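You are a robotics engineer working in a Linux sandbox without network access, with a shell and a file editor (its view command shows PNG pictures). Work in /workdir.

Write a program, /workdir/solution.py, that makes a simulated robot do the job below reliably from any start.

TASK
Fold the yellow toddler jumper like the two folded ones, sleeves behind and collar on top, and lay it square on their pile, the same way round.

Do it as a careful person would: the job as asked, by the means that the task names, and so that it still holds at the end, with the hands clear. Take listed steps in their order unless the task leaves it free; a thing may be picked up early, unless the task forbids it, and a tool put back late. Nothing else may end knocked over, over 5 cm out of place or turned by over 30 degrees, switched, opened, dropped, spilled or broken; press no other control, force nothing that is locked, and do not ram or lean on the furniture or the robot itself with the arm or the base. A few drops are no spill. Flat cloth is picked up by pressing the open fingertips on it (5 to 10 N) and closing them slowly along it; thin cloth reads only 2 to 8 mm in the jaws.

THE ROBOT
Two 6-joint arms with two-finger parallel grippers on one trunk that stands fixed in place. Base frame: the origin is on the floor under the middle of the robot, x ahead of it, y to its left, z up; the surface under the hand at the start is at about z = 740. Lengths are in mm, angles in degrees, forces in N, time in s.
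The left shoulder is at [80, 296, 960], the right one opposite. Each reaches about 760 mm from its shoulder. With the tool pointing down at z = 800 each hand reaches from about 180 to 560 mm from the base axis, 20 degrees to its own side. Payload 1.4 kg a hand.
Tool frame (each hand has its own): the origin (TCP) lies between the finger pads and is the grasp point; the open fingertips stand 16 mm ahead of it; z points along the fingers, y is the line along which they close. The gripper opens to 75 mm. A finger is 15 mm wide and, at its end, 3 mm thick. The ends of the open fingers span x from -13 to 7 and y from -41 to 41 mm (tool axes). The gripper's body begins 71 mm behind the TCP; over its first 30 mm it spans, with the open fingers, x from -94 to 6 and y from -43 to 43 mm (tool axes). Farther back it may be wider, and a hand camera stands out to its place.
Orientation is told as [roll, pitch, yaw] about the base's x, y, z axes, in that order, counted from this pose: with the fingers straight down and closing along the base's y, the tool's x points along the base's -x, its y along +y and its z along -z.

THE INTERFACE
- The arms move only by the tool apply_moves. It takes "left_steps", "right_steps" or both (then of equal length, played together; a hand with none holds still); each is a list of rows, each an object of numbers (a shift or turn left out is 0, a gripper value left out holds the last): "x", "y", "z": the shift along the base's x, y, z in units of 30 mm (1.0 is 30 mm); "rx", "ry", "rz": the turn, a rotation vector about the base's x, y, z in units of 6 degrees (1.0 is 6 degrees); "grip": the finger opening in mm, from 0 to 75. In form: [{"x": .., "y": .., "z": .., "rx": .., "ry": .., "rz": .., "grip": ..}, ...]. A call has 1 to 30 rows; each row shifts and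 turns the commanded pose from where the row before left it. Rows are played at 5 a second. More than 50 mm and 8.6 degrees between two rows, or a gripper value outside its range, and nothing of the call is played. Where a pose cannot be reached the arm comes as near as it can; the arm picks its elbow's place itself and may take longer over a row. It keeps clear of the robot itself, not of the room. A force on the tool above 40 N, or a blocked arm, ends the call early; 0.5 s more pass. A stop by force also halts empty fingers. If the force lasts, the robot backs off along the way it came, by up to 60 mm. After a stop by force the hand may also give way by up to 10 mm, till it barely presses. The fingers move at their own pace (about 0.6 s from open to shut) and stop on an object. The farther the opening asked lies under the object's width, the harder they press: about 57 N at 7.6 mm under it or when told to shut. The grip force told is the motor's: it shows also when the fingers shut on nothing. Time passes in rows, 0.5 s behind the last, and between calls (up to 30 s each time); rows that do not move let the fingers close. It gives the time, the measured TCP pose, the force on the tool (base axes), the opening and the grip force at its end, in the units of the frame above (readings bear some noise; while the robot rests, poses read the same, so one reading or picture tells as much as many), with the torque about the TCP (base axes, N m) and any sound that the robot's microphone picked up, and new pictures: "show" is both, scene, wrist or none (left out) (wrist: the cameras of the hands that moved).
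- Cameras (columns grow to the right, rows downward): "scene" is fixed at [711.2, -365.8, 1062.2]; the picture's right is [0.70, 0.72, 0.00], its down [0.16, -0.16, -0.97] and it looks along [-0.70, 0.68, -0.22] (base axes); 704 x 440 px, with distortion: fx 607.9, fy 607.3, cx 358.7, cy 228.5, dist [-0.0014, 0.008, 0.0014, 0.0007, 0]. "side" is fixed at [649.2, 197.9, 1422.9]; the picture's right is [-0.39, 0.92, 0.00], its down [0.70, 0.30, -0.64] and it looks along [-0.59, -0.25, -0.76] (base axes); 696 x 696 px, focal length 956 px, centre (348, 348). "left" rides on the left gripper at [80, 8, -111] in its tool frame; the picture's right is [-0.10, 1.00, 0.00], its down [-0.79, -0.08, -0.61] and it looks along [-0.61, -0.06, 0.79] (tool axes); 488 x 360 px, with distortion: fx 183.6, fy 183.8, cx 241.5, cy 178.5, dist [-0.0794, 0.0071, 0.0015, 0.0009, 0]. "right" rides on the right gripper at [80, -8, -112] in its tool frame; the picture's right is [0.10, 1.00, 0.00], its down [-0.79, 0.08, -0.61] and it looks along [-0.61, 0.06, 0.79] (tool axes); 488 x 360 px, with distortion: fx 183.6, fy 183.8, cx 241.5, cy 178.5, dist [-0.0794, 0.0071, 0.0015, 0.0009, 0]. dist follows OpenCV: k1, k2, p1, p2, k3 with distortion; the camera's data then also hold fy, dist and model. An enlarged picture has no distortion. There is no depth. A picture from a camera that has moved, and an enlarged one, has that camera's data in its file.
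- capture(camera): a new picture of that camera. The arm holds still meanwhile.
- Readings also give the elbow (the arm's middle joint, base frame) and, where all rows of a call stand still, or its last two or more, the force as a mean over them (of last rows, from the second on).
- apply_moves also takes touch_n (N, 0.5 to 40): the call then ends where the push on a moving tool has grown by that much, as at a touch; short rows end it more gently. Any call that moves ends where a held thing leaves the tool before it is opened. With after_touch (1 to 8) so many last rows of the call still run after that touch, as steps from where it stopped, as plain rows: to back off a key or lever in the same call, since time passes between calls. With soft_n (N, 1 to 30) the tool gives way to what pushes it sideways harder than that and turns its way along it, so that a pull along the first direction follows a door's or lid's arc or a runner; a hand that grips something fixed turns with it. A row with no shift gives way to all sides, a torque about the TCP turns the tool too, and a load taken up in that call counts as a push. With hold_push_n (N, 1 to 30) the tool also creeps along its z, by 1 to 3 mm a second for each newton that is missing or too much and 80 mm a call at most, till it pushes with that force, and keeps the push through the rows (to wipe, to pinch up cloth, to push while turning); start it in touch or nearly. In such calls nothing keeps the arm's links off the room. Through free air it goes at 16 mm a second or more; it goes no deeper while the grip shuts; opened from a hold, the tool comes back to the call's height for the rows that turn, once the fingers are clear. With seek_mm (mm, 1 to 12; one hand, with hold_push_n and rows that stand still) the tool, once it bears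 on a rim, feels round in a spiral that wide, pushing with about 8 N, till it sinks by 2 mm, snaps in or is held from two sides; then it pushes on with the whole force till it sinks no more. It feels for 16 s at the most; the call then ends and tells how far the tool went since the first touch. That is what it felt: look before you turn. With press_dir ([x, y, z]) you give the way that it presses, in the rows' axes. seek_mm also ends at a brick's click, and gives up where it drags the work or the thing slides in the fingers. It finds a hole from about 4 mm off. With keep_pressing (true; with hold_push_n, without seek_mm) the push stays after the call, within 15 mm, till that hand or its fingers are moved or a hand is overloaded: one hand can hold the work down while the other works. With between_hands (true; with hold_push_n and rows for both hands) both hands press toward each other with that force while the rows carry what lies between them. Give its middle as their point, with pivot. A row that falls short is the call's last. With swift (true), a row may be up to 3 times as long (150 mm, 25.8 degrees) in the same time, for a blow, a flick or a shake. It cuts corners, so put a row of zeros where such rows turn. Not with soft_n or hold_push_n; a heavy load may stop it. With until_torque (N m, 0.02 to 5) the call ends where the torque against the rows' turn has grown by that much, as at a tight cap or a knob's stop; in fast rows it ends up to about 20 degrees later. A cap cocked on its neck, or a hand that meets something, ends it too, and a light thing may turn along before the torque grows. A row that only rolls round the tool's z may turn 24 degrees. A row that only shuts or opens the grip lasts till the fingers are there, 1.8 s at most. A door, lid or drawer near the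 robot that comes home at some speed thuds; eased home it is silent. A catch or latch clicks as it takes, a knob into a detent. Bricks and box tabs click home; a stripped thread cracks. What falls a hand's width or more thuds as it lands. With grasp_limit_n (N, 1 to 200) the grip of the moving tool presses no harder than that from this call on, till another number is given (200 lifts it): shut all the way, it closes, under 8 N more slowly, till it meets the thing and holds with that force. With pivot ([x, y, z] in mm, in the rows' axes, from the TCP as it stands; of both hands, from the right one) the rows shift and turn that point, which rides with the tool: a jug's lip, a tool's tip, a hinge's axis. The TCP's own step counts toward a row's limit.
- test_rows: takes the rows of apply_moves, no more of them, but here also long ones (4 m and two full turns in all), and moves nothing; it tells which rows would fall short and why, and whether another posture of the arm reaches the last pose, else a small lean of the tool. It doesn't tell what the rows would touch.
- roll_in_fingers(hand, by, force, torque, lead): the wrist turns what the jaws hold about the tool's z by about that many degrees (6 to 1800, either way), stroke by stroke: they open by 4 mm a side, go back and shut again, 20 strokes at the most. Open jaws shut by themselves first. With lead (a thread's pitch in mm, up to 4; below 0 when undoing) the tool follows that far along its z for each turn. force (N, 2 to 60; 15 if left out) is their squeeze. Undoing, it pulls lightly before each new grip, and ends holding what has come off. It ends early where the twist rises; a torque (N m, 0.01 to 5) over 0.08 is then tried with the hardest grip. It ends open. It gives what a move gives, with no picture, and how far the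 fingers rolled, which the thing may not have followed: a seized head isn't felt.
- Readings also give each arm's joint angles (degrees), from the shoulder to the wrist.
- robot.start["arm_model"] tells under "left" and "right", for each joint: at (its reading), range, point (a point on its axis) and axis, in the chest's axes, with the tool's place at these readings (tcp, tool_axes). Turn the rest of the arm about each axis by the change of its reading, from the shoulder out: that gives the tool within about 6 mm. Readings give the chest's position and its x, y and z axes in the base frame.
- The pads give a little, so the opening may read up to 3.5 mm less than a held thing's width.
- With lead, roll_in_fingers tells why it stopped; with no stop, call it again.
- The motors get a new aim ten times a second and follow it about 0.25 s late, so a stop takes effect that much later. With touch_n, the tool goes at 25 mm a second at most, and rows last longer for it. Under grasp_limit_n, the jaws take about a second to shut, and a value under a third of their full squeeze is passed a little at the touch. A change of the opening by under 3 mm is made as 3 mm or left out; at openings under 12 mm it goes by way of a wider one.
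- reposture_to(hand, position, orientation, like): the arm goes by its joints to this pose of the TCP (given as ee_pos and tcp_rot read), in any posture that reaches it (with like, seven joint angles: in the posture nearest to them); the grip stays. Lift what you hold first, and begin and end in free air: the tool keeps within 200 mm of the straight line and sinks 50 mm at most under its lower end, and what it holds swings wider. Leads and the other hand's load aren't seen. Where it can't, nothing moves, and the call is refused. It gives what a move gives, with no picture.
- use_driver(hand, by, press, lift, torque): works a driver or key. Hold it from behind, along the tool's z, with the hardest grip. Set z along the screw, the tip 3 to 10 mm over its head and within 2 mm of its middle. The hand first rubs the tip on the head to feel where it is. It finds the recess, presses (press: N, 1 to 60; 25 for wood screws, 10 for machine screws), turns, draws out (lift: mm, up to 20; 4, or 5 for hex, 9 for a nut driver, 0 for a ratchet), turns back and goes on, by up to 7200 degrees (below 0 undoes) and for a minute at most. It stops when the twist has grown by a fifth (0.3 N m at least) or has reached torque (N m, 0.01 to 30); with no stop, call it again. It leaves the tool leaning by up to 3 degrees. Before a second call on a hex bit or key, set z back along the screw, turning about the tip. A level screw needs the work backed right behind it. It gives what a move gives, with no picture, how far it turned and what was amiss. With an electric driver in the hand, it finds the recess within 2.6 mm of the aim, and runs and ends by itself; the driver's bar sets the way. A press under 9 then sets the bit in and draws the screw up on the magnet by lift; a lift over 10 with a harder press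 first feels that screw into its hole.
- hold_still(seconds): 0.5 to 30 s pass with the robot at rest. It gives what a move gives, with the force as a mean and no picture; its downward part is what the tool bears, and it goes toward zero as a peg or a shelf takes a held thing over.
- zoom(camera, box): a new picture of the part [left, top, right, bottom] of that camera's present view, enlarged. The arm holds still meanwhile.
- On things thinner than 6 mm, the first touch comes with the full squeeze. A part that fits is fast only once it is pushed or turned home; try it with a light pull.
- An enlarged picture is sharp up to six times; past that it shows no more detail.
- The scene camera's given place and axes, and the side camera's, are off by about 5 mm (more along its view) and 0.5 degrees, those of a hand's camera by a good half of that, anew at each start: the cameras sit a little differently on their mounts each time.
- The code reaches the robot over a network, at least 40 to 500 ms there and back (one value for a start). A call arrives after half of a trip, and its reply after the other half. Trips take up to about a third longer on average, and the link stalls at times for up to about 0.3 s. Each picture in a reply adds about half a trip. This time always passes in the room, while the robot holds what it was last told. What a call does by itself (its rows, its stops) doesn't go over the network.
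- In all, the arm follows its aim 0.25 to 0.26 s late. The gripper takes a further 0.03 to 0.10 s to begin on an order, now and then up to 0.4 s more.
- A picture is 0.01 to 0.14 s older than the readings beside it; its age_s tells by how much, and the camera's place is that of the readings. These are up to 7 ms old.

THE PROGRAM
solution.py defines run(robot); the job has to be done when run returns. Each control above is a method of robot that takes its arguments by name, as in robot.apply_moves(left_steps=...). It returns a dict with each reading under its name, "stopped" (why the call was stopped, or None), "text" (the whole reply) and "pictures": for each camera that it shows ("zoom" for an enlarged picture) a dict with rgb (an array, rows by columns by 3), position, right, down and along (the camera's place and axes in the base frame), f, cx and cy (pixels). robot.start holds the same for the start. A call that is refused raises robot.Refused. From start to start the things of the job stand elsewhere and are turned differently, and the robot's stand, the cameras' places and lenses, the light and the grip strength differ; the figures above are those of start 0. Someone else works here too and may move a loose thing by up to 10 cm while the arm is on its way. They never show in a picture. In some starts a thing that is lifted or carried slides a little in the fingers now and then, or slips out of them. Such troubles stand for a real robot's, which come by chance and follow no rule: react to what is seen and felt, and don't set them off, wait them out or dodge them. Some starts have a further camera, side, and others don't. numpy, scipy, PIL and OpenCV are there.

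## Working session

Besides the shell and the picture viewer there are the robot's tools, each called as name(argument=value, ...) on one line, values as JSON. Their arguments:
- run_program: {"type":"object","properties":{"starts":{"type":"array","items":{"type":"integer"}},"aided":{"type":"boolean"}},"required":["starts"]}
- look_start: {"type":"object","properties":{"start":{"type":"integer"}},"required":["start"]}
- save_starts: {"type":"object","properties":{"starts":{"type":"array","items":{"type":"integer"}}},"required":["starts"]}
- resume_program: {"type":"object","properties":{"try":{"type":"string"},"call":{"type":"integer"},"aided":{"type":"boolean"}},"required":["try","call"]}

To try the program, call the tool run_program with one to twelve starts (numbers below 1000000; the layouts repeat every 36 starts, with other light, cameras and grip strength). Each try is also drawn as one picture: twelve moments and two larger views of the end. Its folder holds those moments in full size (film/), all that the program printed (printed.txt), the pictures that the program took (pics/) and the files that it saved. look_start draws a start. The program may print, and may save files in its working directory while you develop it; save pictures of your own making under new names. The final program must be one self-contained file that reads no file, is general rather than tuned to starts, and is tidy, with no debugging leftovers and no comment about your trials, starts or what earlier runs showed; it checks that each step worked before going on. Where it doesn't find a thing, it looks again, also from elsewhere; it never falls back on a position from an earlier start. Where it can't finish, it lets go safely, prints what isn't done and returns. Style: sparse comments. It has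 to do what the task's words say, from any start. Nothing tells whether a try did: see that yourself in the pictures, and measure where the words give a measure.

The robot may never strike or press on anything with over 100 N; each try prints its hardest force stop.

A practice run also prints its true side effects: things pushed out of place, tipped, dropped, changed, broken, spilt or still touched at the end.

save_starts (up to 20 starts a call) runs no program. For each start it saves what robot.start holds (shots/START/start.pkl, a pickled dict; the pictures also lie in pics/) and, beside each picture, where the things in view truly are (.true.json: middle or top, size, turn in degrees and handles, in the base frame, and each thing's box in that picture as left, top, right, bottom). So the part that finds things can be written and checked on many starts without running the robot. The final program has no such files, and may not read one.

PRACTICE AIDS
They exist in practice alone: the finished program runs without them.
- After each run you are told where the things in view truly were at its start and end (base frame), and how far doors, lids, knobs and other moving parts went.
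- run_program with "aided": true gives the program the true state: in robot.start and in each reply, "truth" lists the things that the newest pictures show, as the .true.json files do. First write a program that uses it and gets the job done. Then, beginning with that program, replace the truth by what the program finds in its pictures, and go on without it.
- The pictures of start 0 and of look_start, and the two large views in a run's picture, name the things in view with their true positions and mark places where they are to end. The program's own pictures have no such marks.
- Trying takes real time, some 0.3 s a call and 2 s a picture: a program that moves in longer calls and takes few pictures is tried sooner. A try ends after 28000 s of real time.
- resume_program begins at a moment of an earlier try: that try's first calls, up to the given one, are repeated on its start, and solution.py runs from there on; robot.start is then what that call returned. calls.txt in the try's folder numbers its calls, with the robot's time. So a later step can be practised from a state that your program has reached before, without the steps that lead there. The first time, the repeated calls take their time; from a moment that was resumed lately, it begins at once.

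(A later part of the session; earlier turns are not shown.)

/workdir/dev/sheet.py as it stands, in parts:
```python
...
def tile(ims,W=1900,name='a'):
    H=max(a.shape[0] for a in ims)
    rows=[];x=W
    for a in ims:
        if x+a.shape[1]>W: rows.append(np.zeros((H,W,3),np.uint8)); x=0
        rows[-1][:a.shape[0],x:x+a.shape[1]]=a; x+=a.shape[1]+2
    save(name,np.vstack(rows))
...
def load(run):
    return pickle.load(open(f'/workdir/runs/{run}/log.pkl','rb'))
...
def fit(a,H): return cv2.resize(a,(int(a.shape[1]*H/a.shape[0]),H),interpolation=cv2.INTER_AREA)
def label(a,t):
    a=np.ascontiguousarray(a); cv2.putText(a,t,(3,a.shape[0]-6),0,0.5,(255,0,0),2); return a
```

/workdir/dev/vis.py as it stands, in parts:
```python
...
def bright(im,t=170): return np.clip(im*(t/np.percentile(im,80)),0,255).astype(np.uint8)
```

View /workdir/v/a.png

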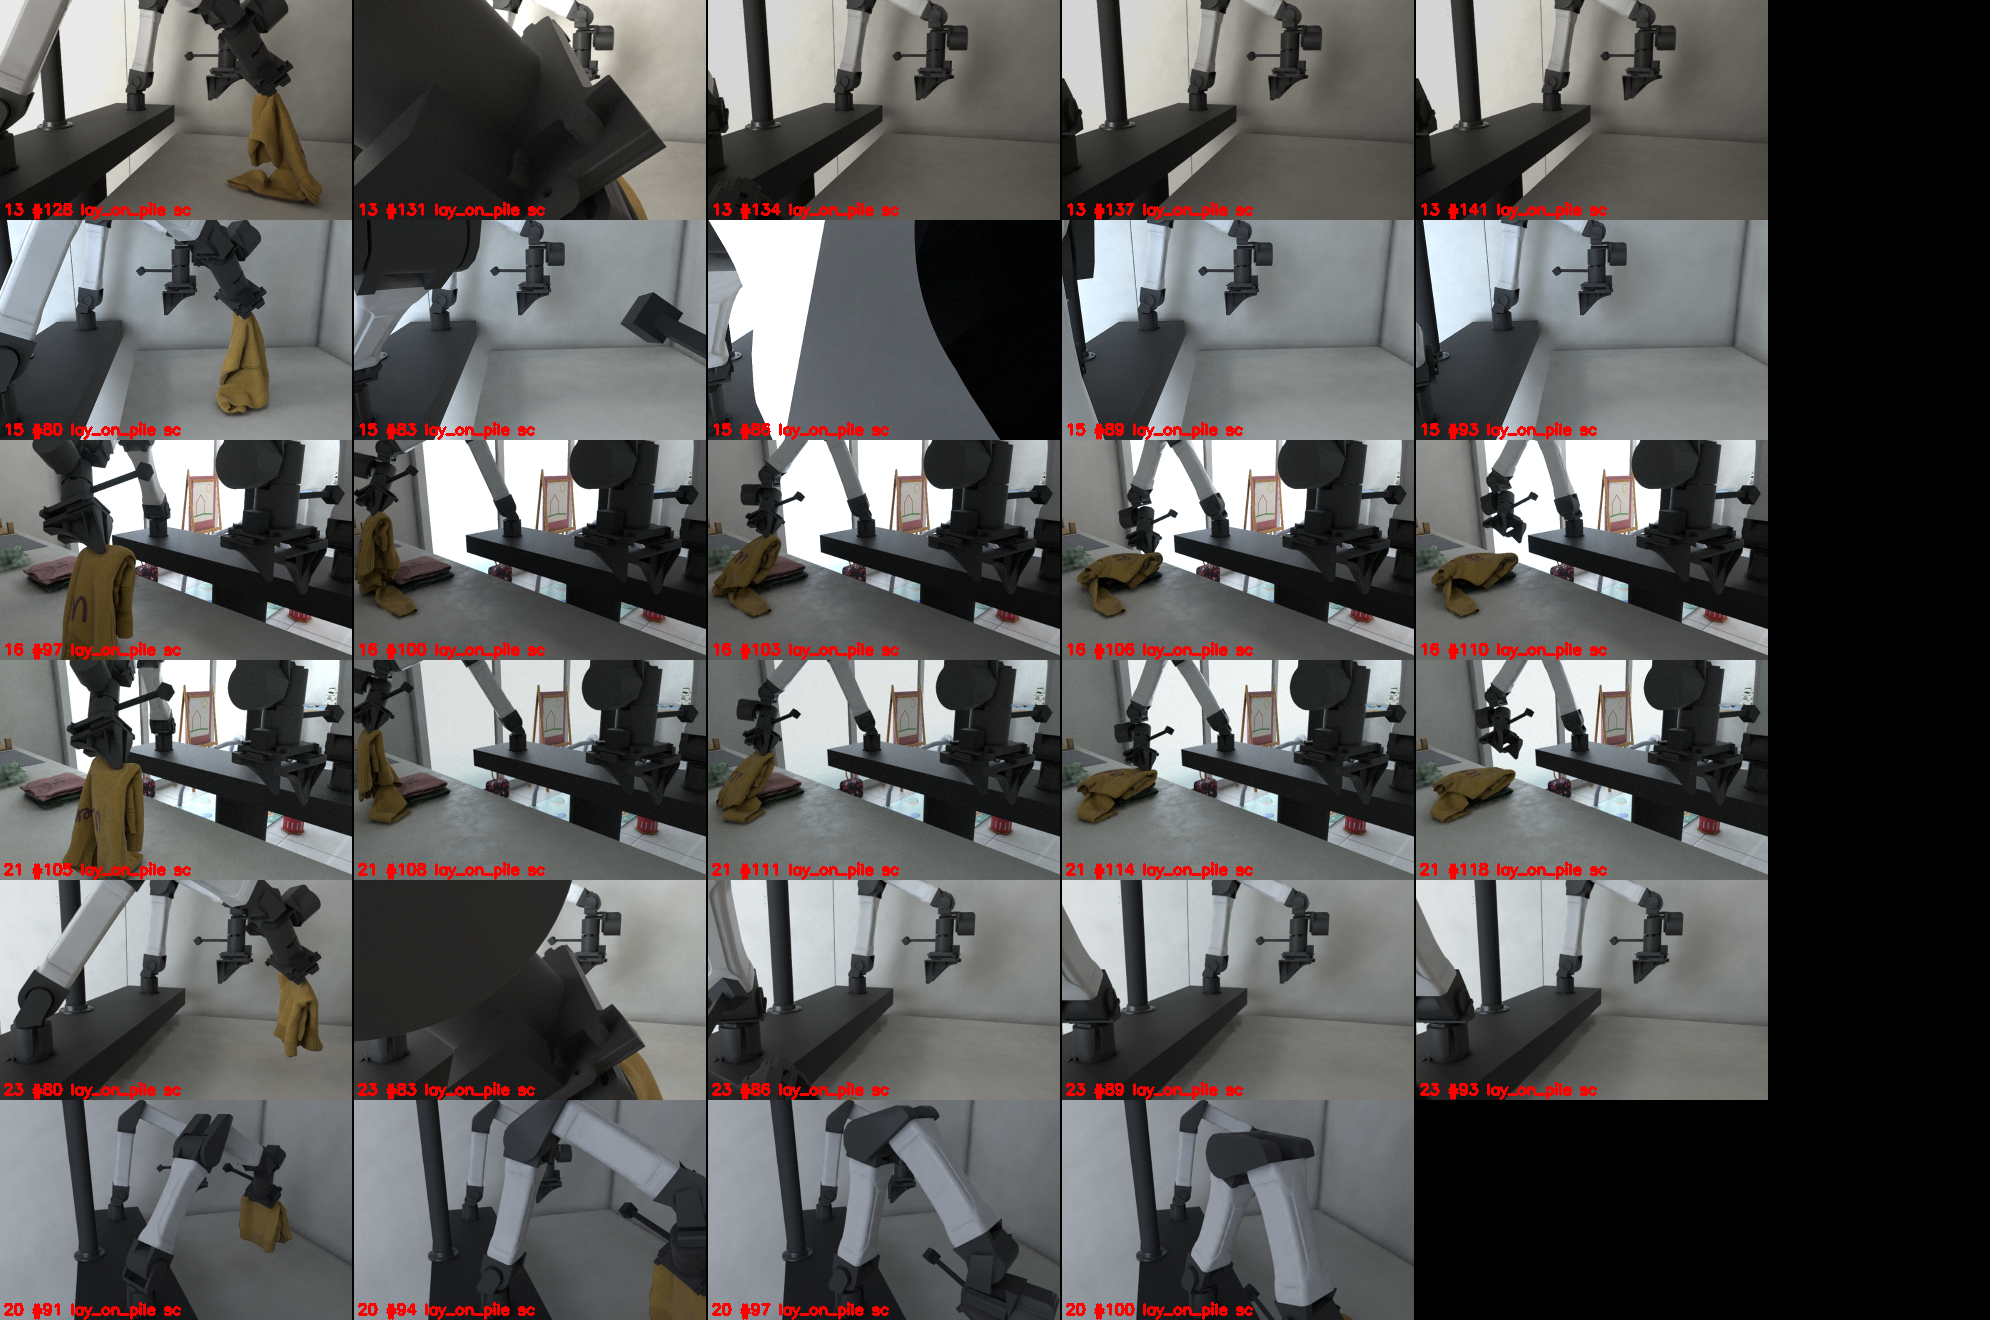

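```bash
cd /workdir/dev && python3 - <<'E'
from sheet import *
ims=[]
for s,idx in ((13,(128,129)),(15,(80,81)),(16,(97,98,100)),(21,(105,106,108)),(23,(80,81)),(20,(91,92))):
    st,log=load(f'025_start{s}')
    for i in idx:
        r=log[i-1][1]
        for cam in ('scene','side'):
            if cam in r.get('pictures',{}):
                ims.append(label(fit(bright(r['pictures'][cam]['rgb'],150),400),f'{s} #{i}'))
tile(ims,1990)
E
```

```text
(no output)
```

View /workdir/v/a.png

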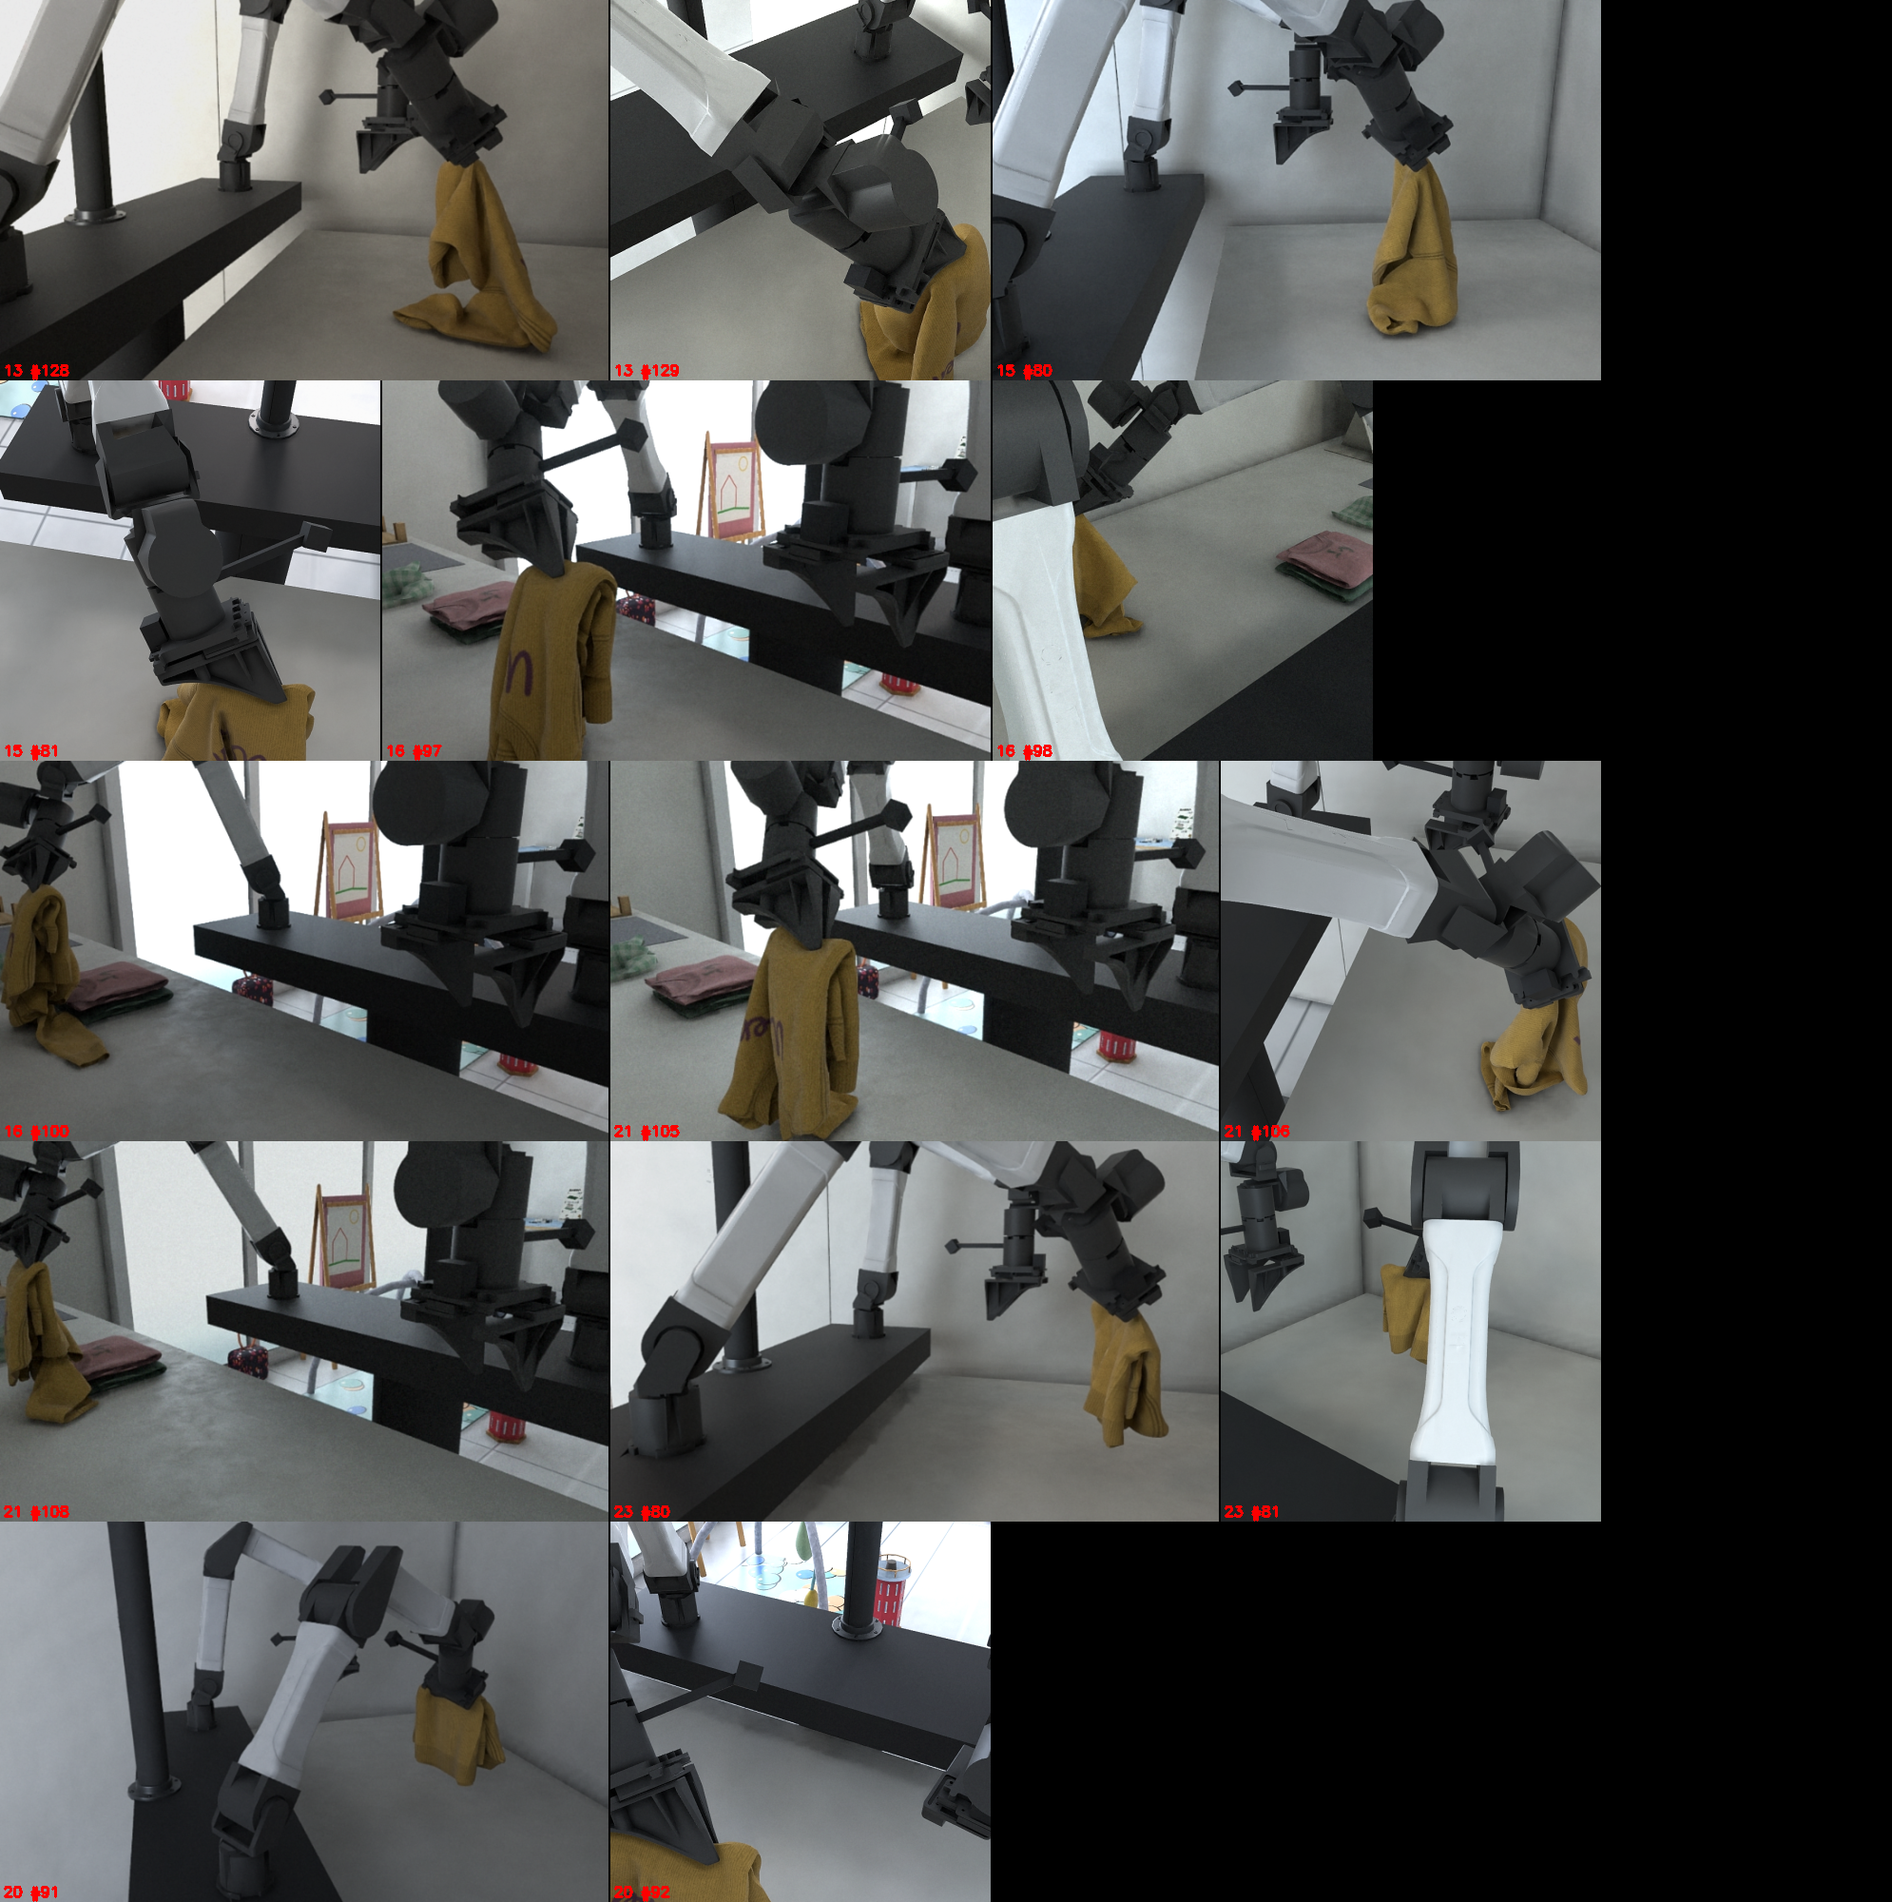

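```bash
cd /workdir/dev; ls ../runs | sed 's/_start.*//' | uniq -c | tr '\n' ' '
```

```text
      1 002       1 004       1 005       1 006       4 008      12 009      12 010      12 011      12 012      12 013      12 014      12 015      12 016      12 017      12 018       1 019       1 020       1 021       1 022       1 023       1 024      12 025 
```

```bash
cd /workdir/dev && python3 tv.py 025 13,15,16,21,20,23,17,19,22,14 survey:3 150 0.8 10
```

```text
(no output)
```

View /workdir/v/a.png

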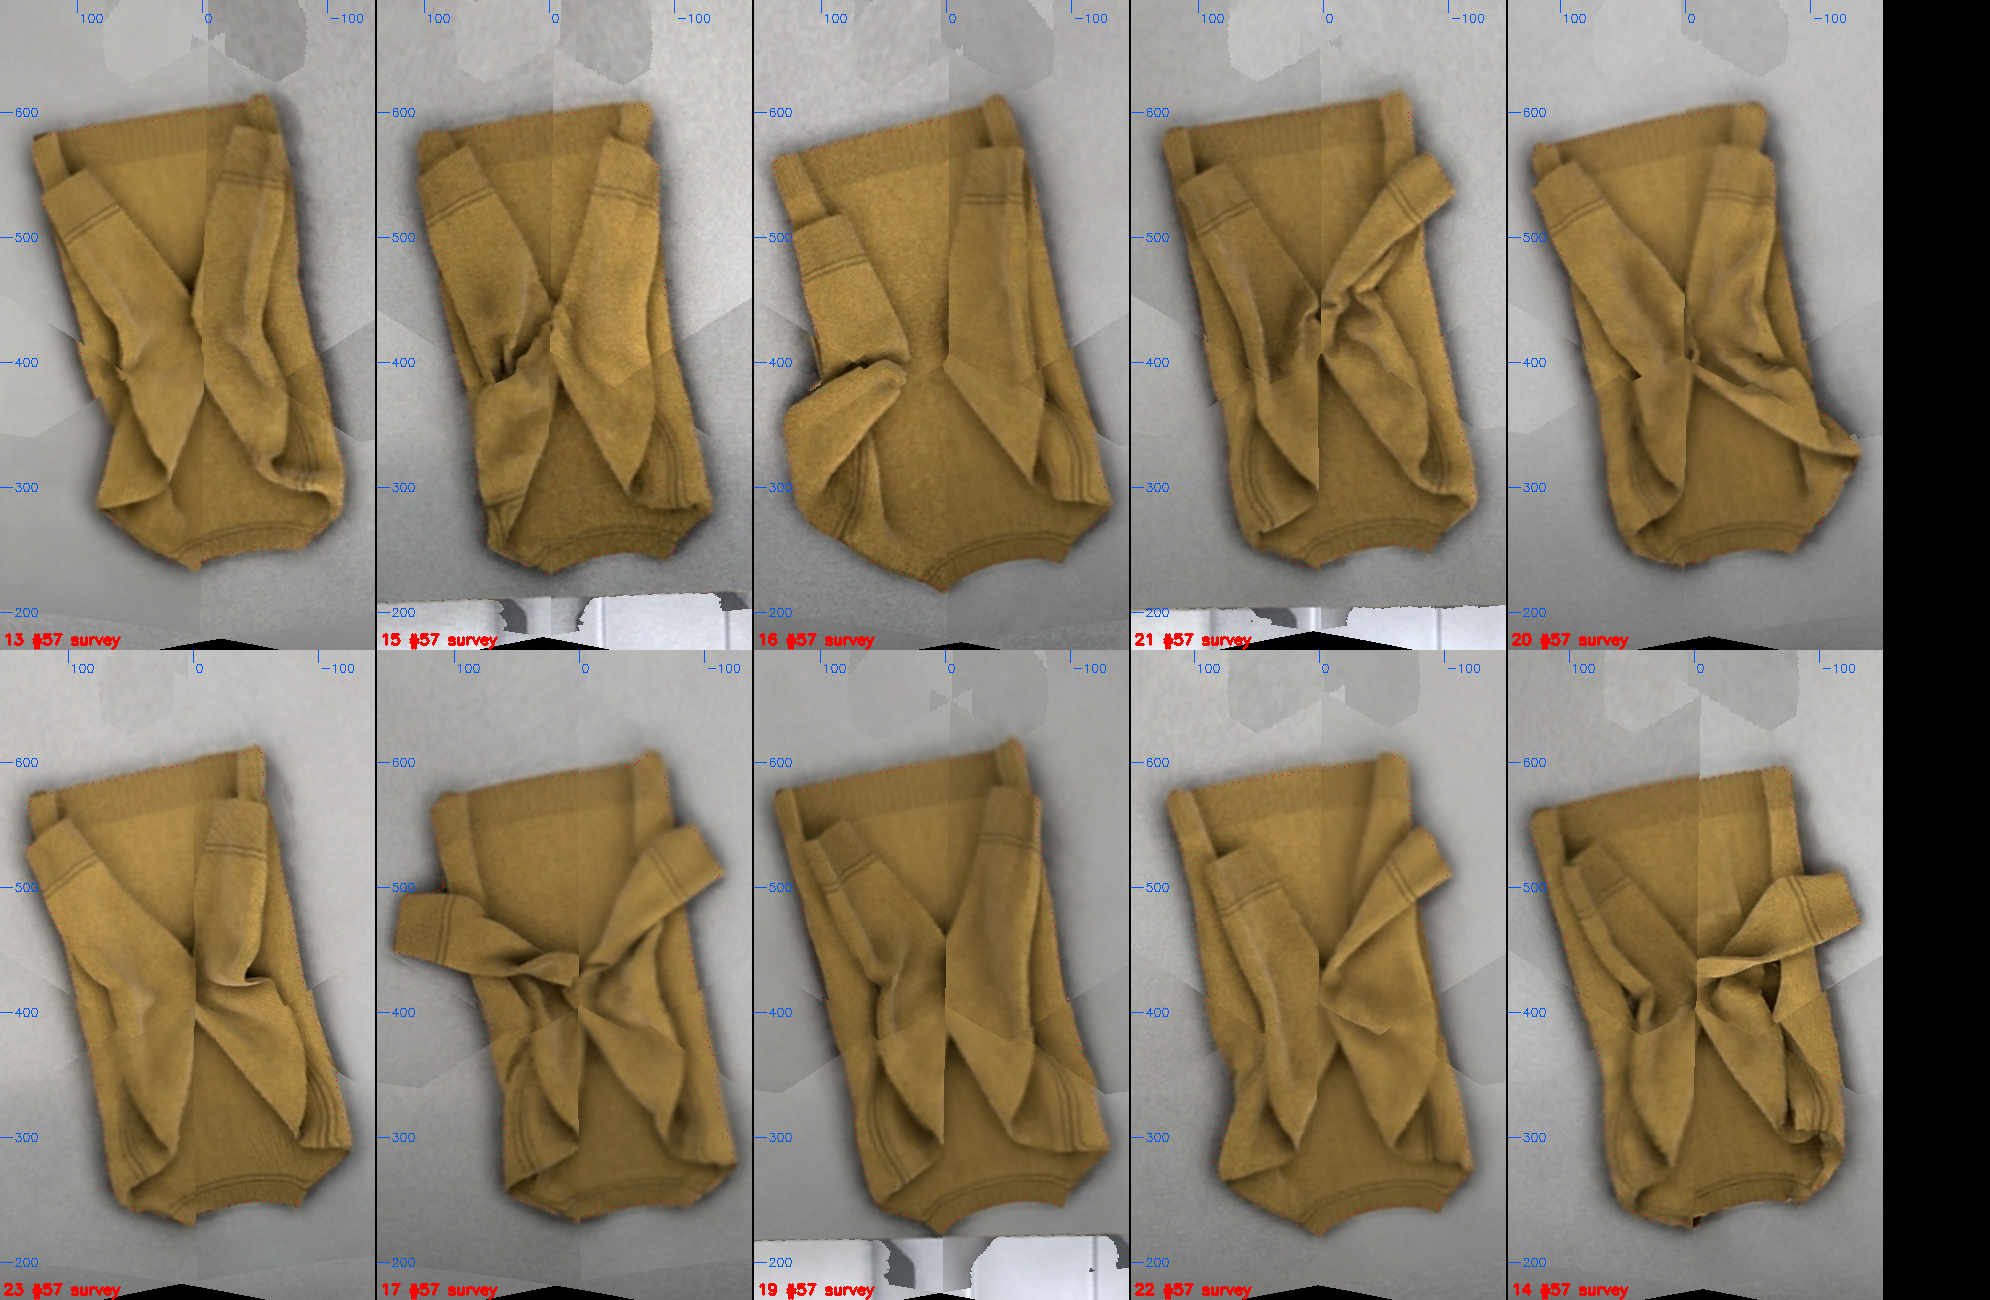

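```bash
cd /workdir/dev && python3 - <<'E'
from sheet import *
ims=[]
for s in (13,15,16,21,20,23):
    st,log=load(f'025_start{s}')
    for i,(t,r,c) in enumerate(log,1):
        if (t=='lay_on_pile' or t=='check_pile/look') and 'right' in r.get('pictures',{}):
            ims.append(label(fit(bright(r['pictures']['right']['rgb'],150)[::-1,::-1],290),f'{s} #{i}'))
    while len(ims)%5: ims.append(ims[-1]*0)
tile(ims,1990)
E
```

```text
(no output)
```

View /workdir/v/a.png

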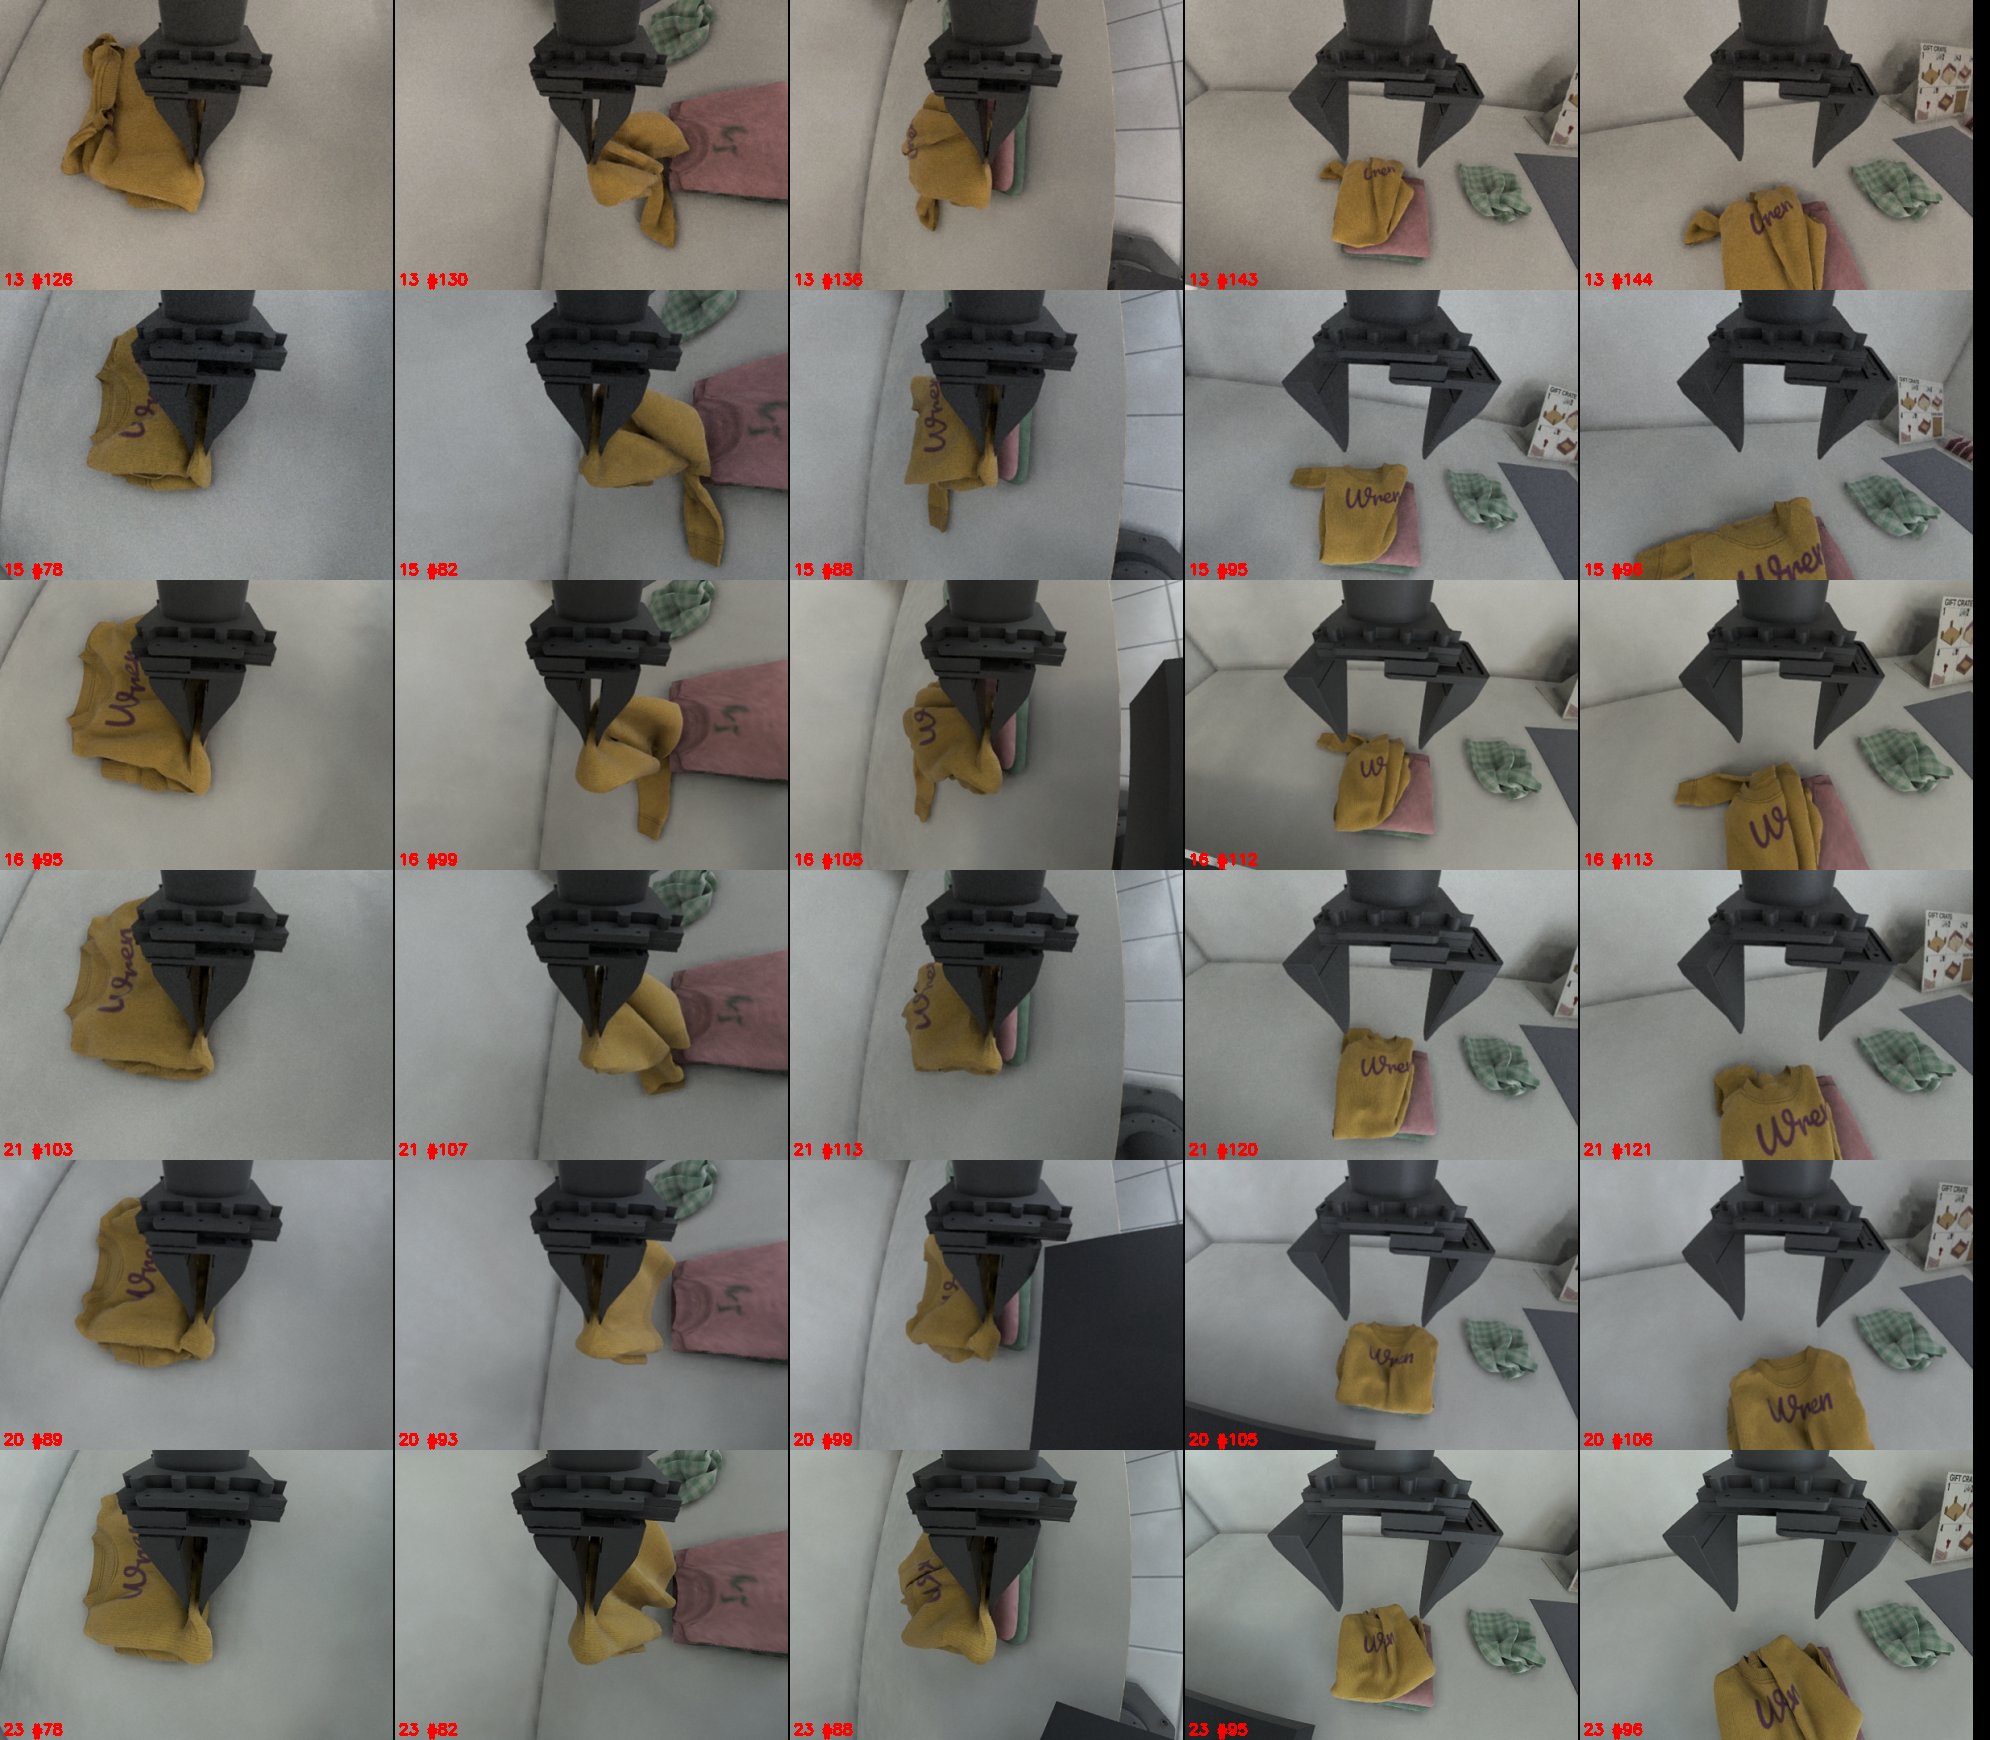

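```bash
cd /workdir/dev && python3 tv.py 025 13,15,16,21,20,23,17,19,22,14 survey:2 240 1.21 6
```

```text
(no output)
```

View /workdir/v/a.png

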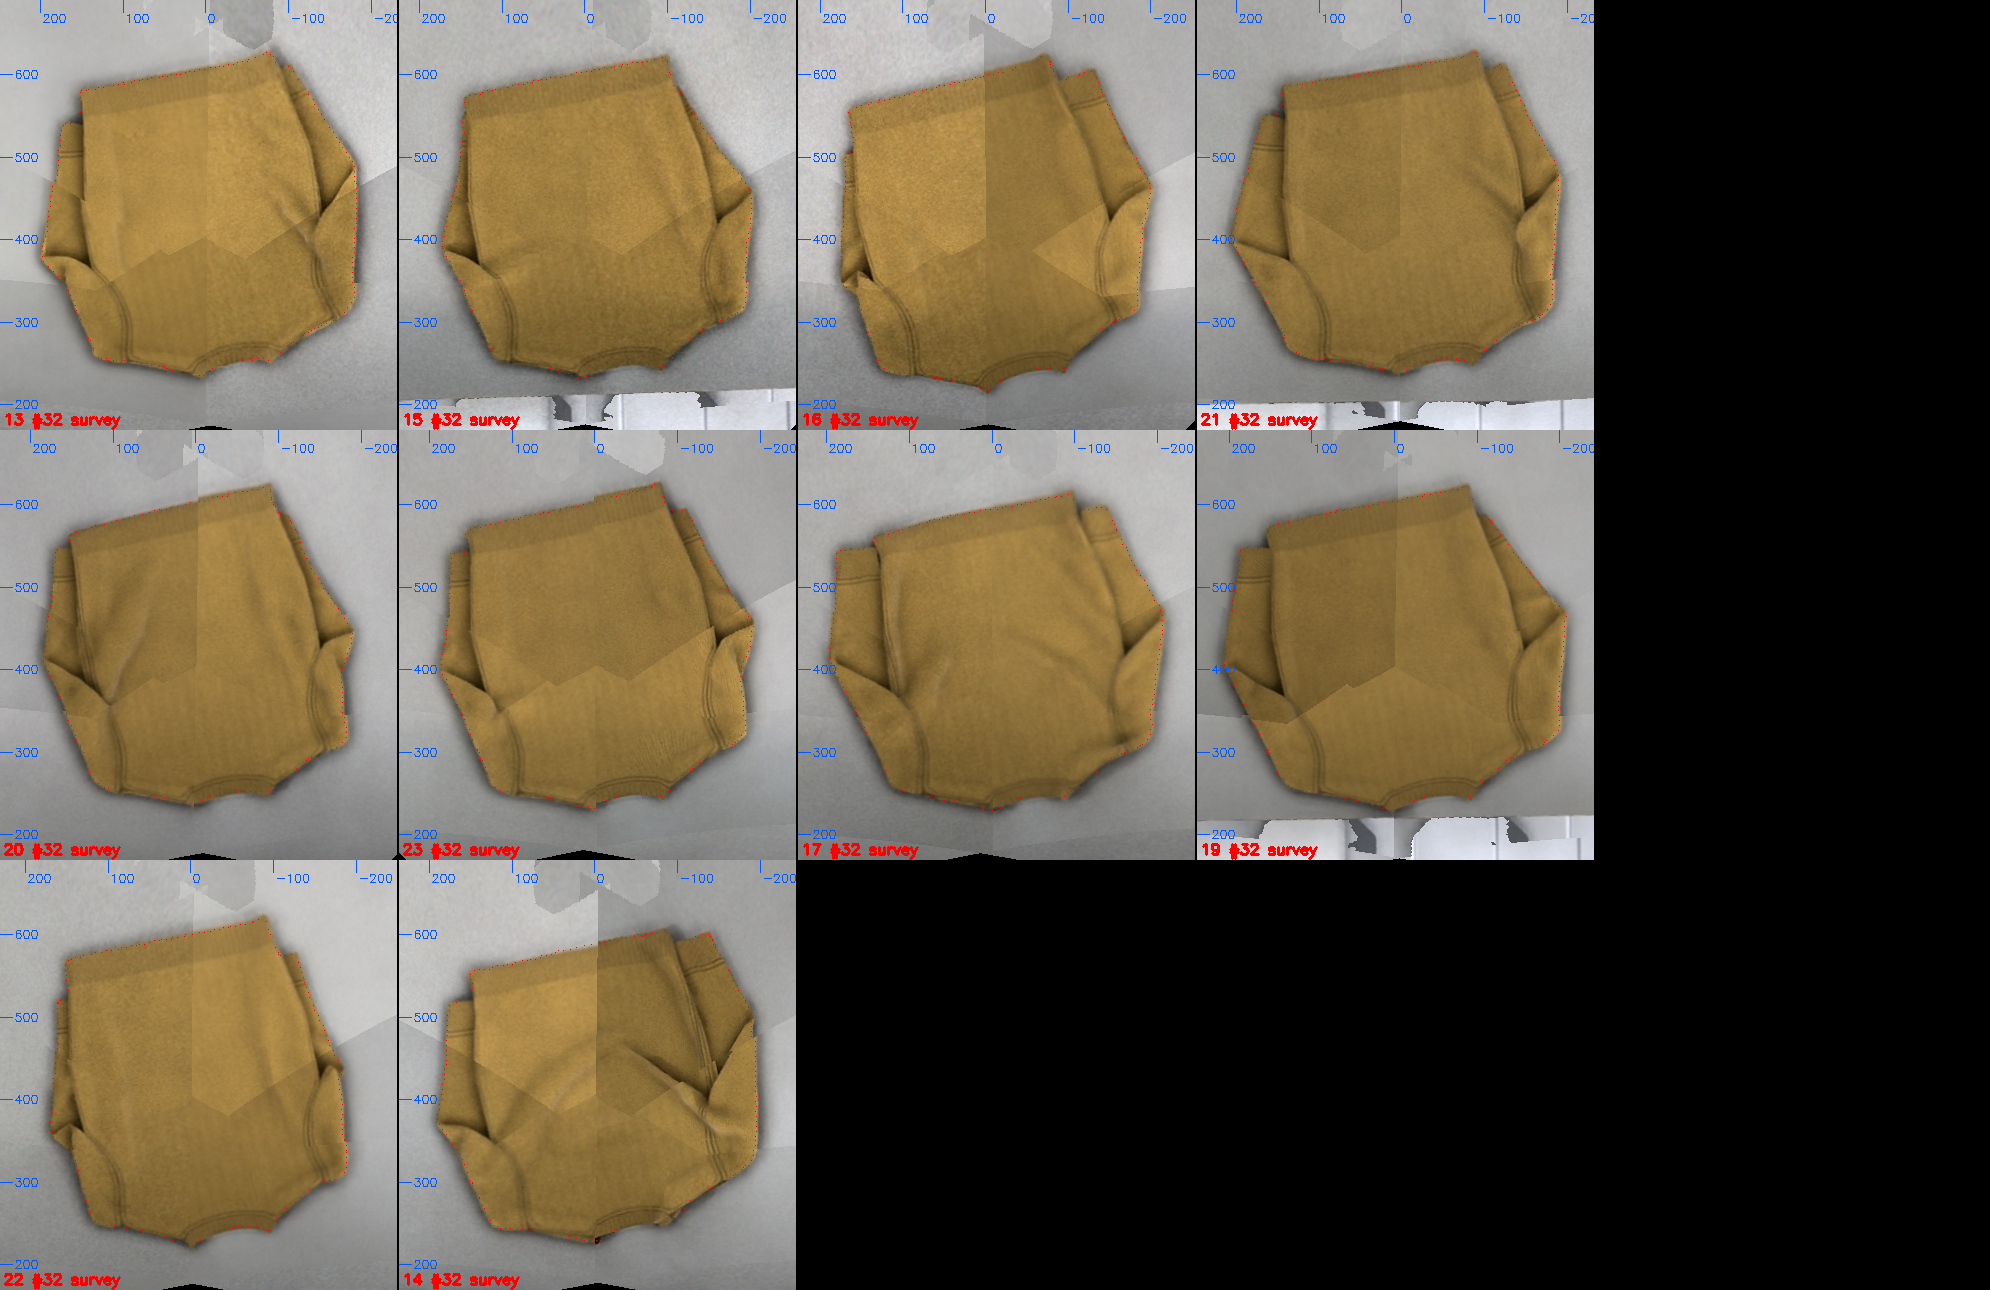

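```bash
cd /workdir/dev && python3 - <<'E'
from sheet import *
ims=[]
for s,k in ((17,0),(17,1),(21,1),(22,1),(16,0),(19,1),(13,0)):
    st,log=load(f'025_start{s}')
    z=[(i,r['pictures']['zoom']['rgb']) for i,(t,r,c) in enumerate(log,1) if 'zoom' in r.get('pictures',{})]
    for i,a in z[6*k:6*k+6]:
        ims.append(label(fit(bright(a,150)[::-1,::-1],254),f'{s} #{i}'))
tile(ims,1990)
E
```

```text
Traceback (most recent call last):
  File "<stdin>", line 8, in <module>
  File "/workdir/dev/sheet.py", line 16, in tile
    H=max(a.shape[0] for a in ims)
ValueError: max() iterable argument is empty
```

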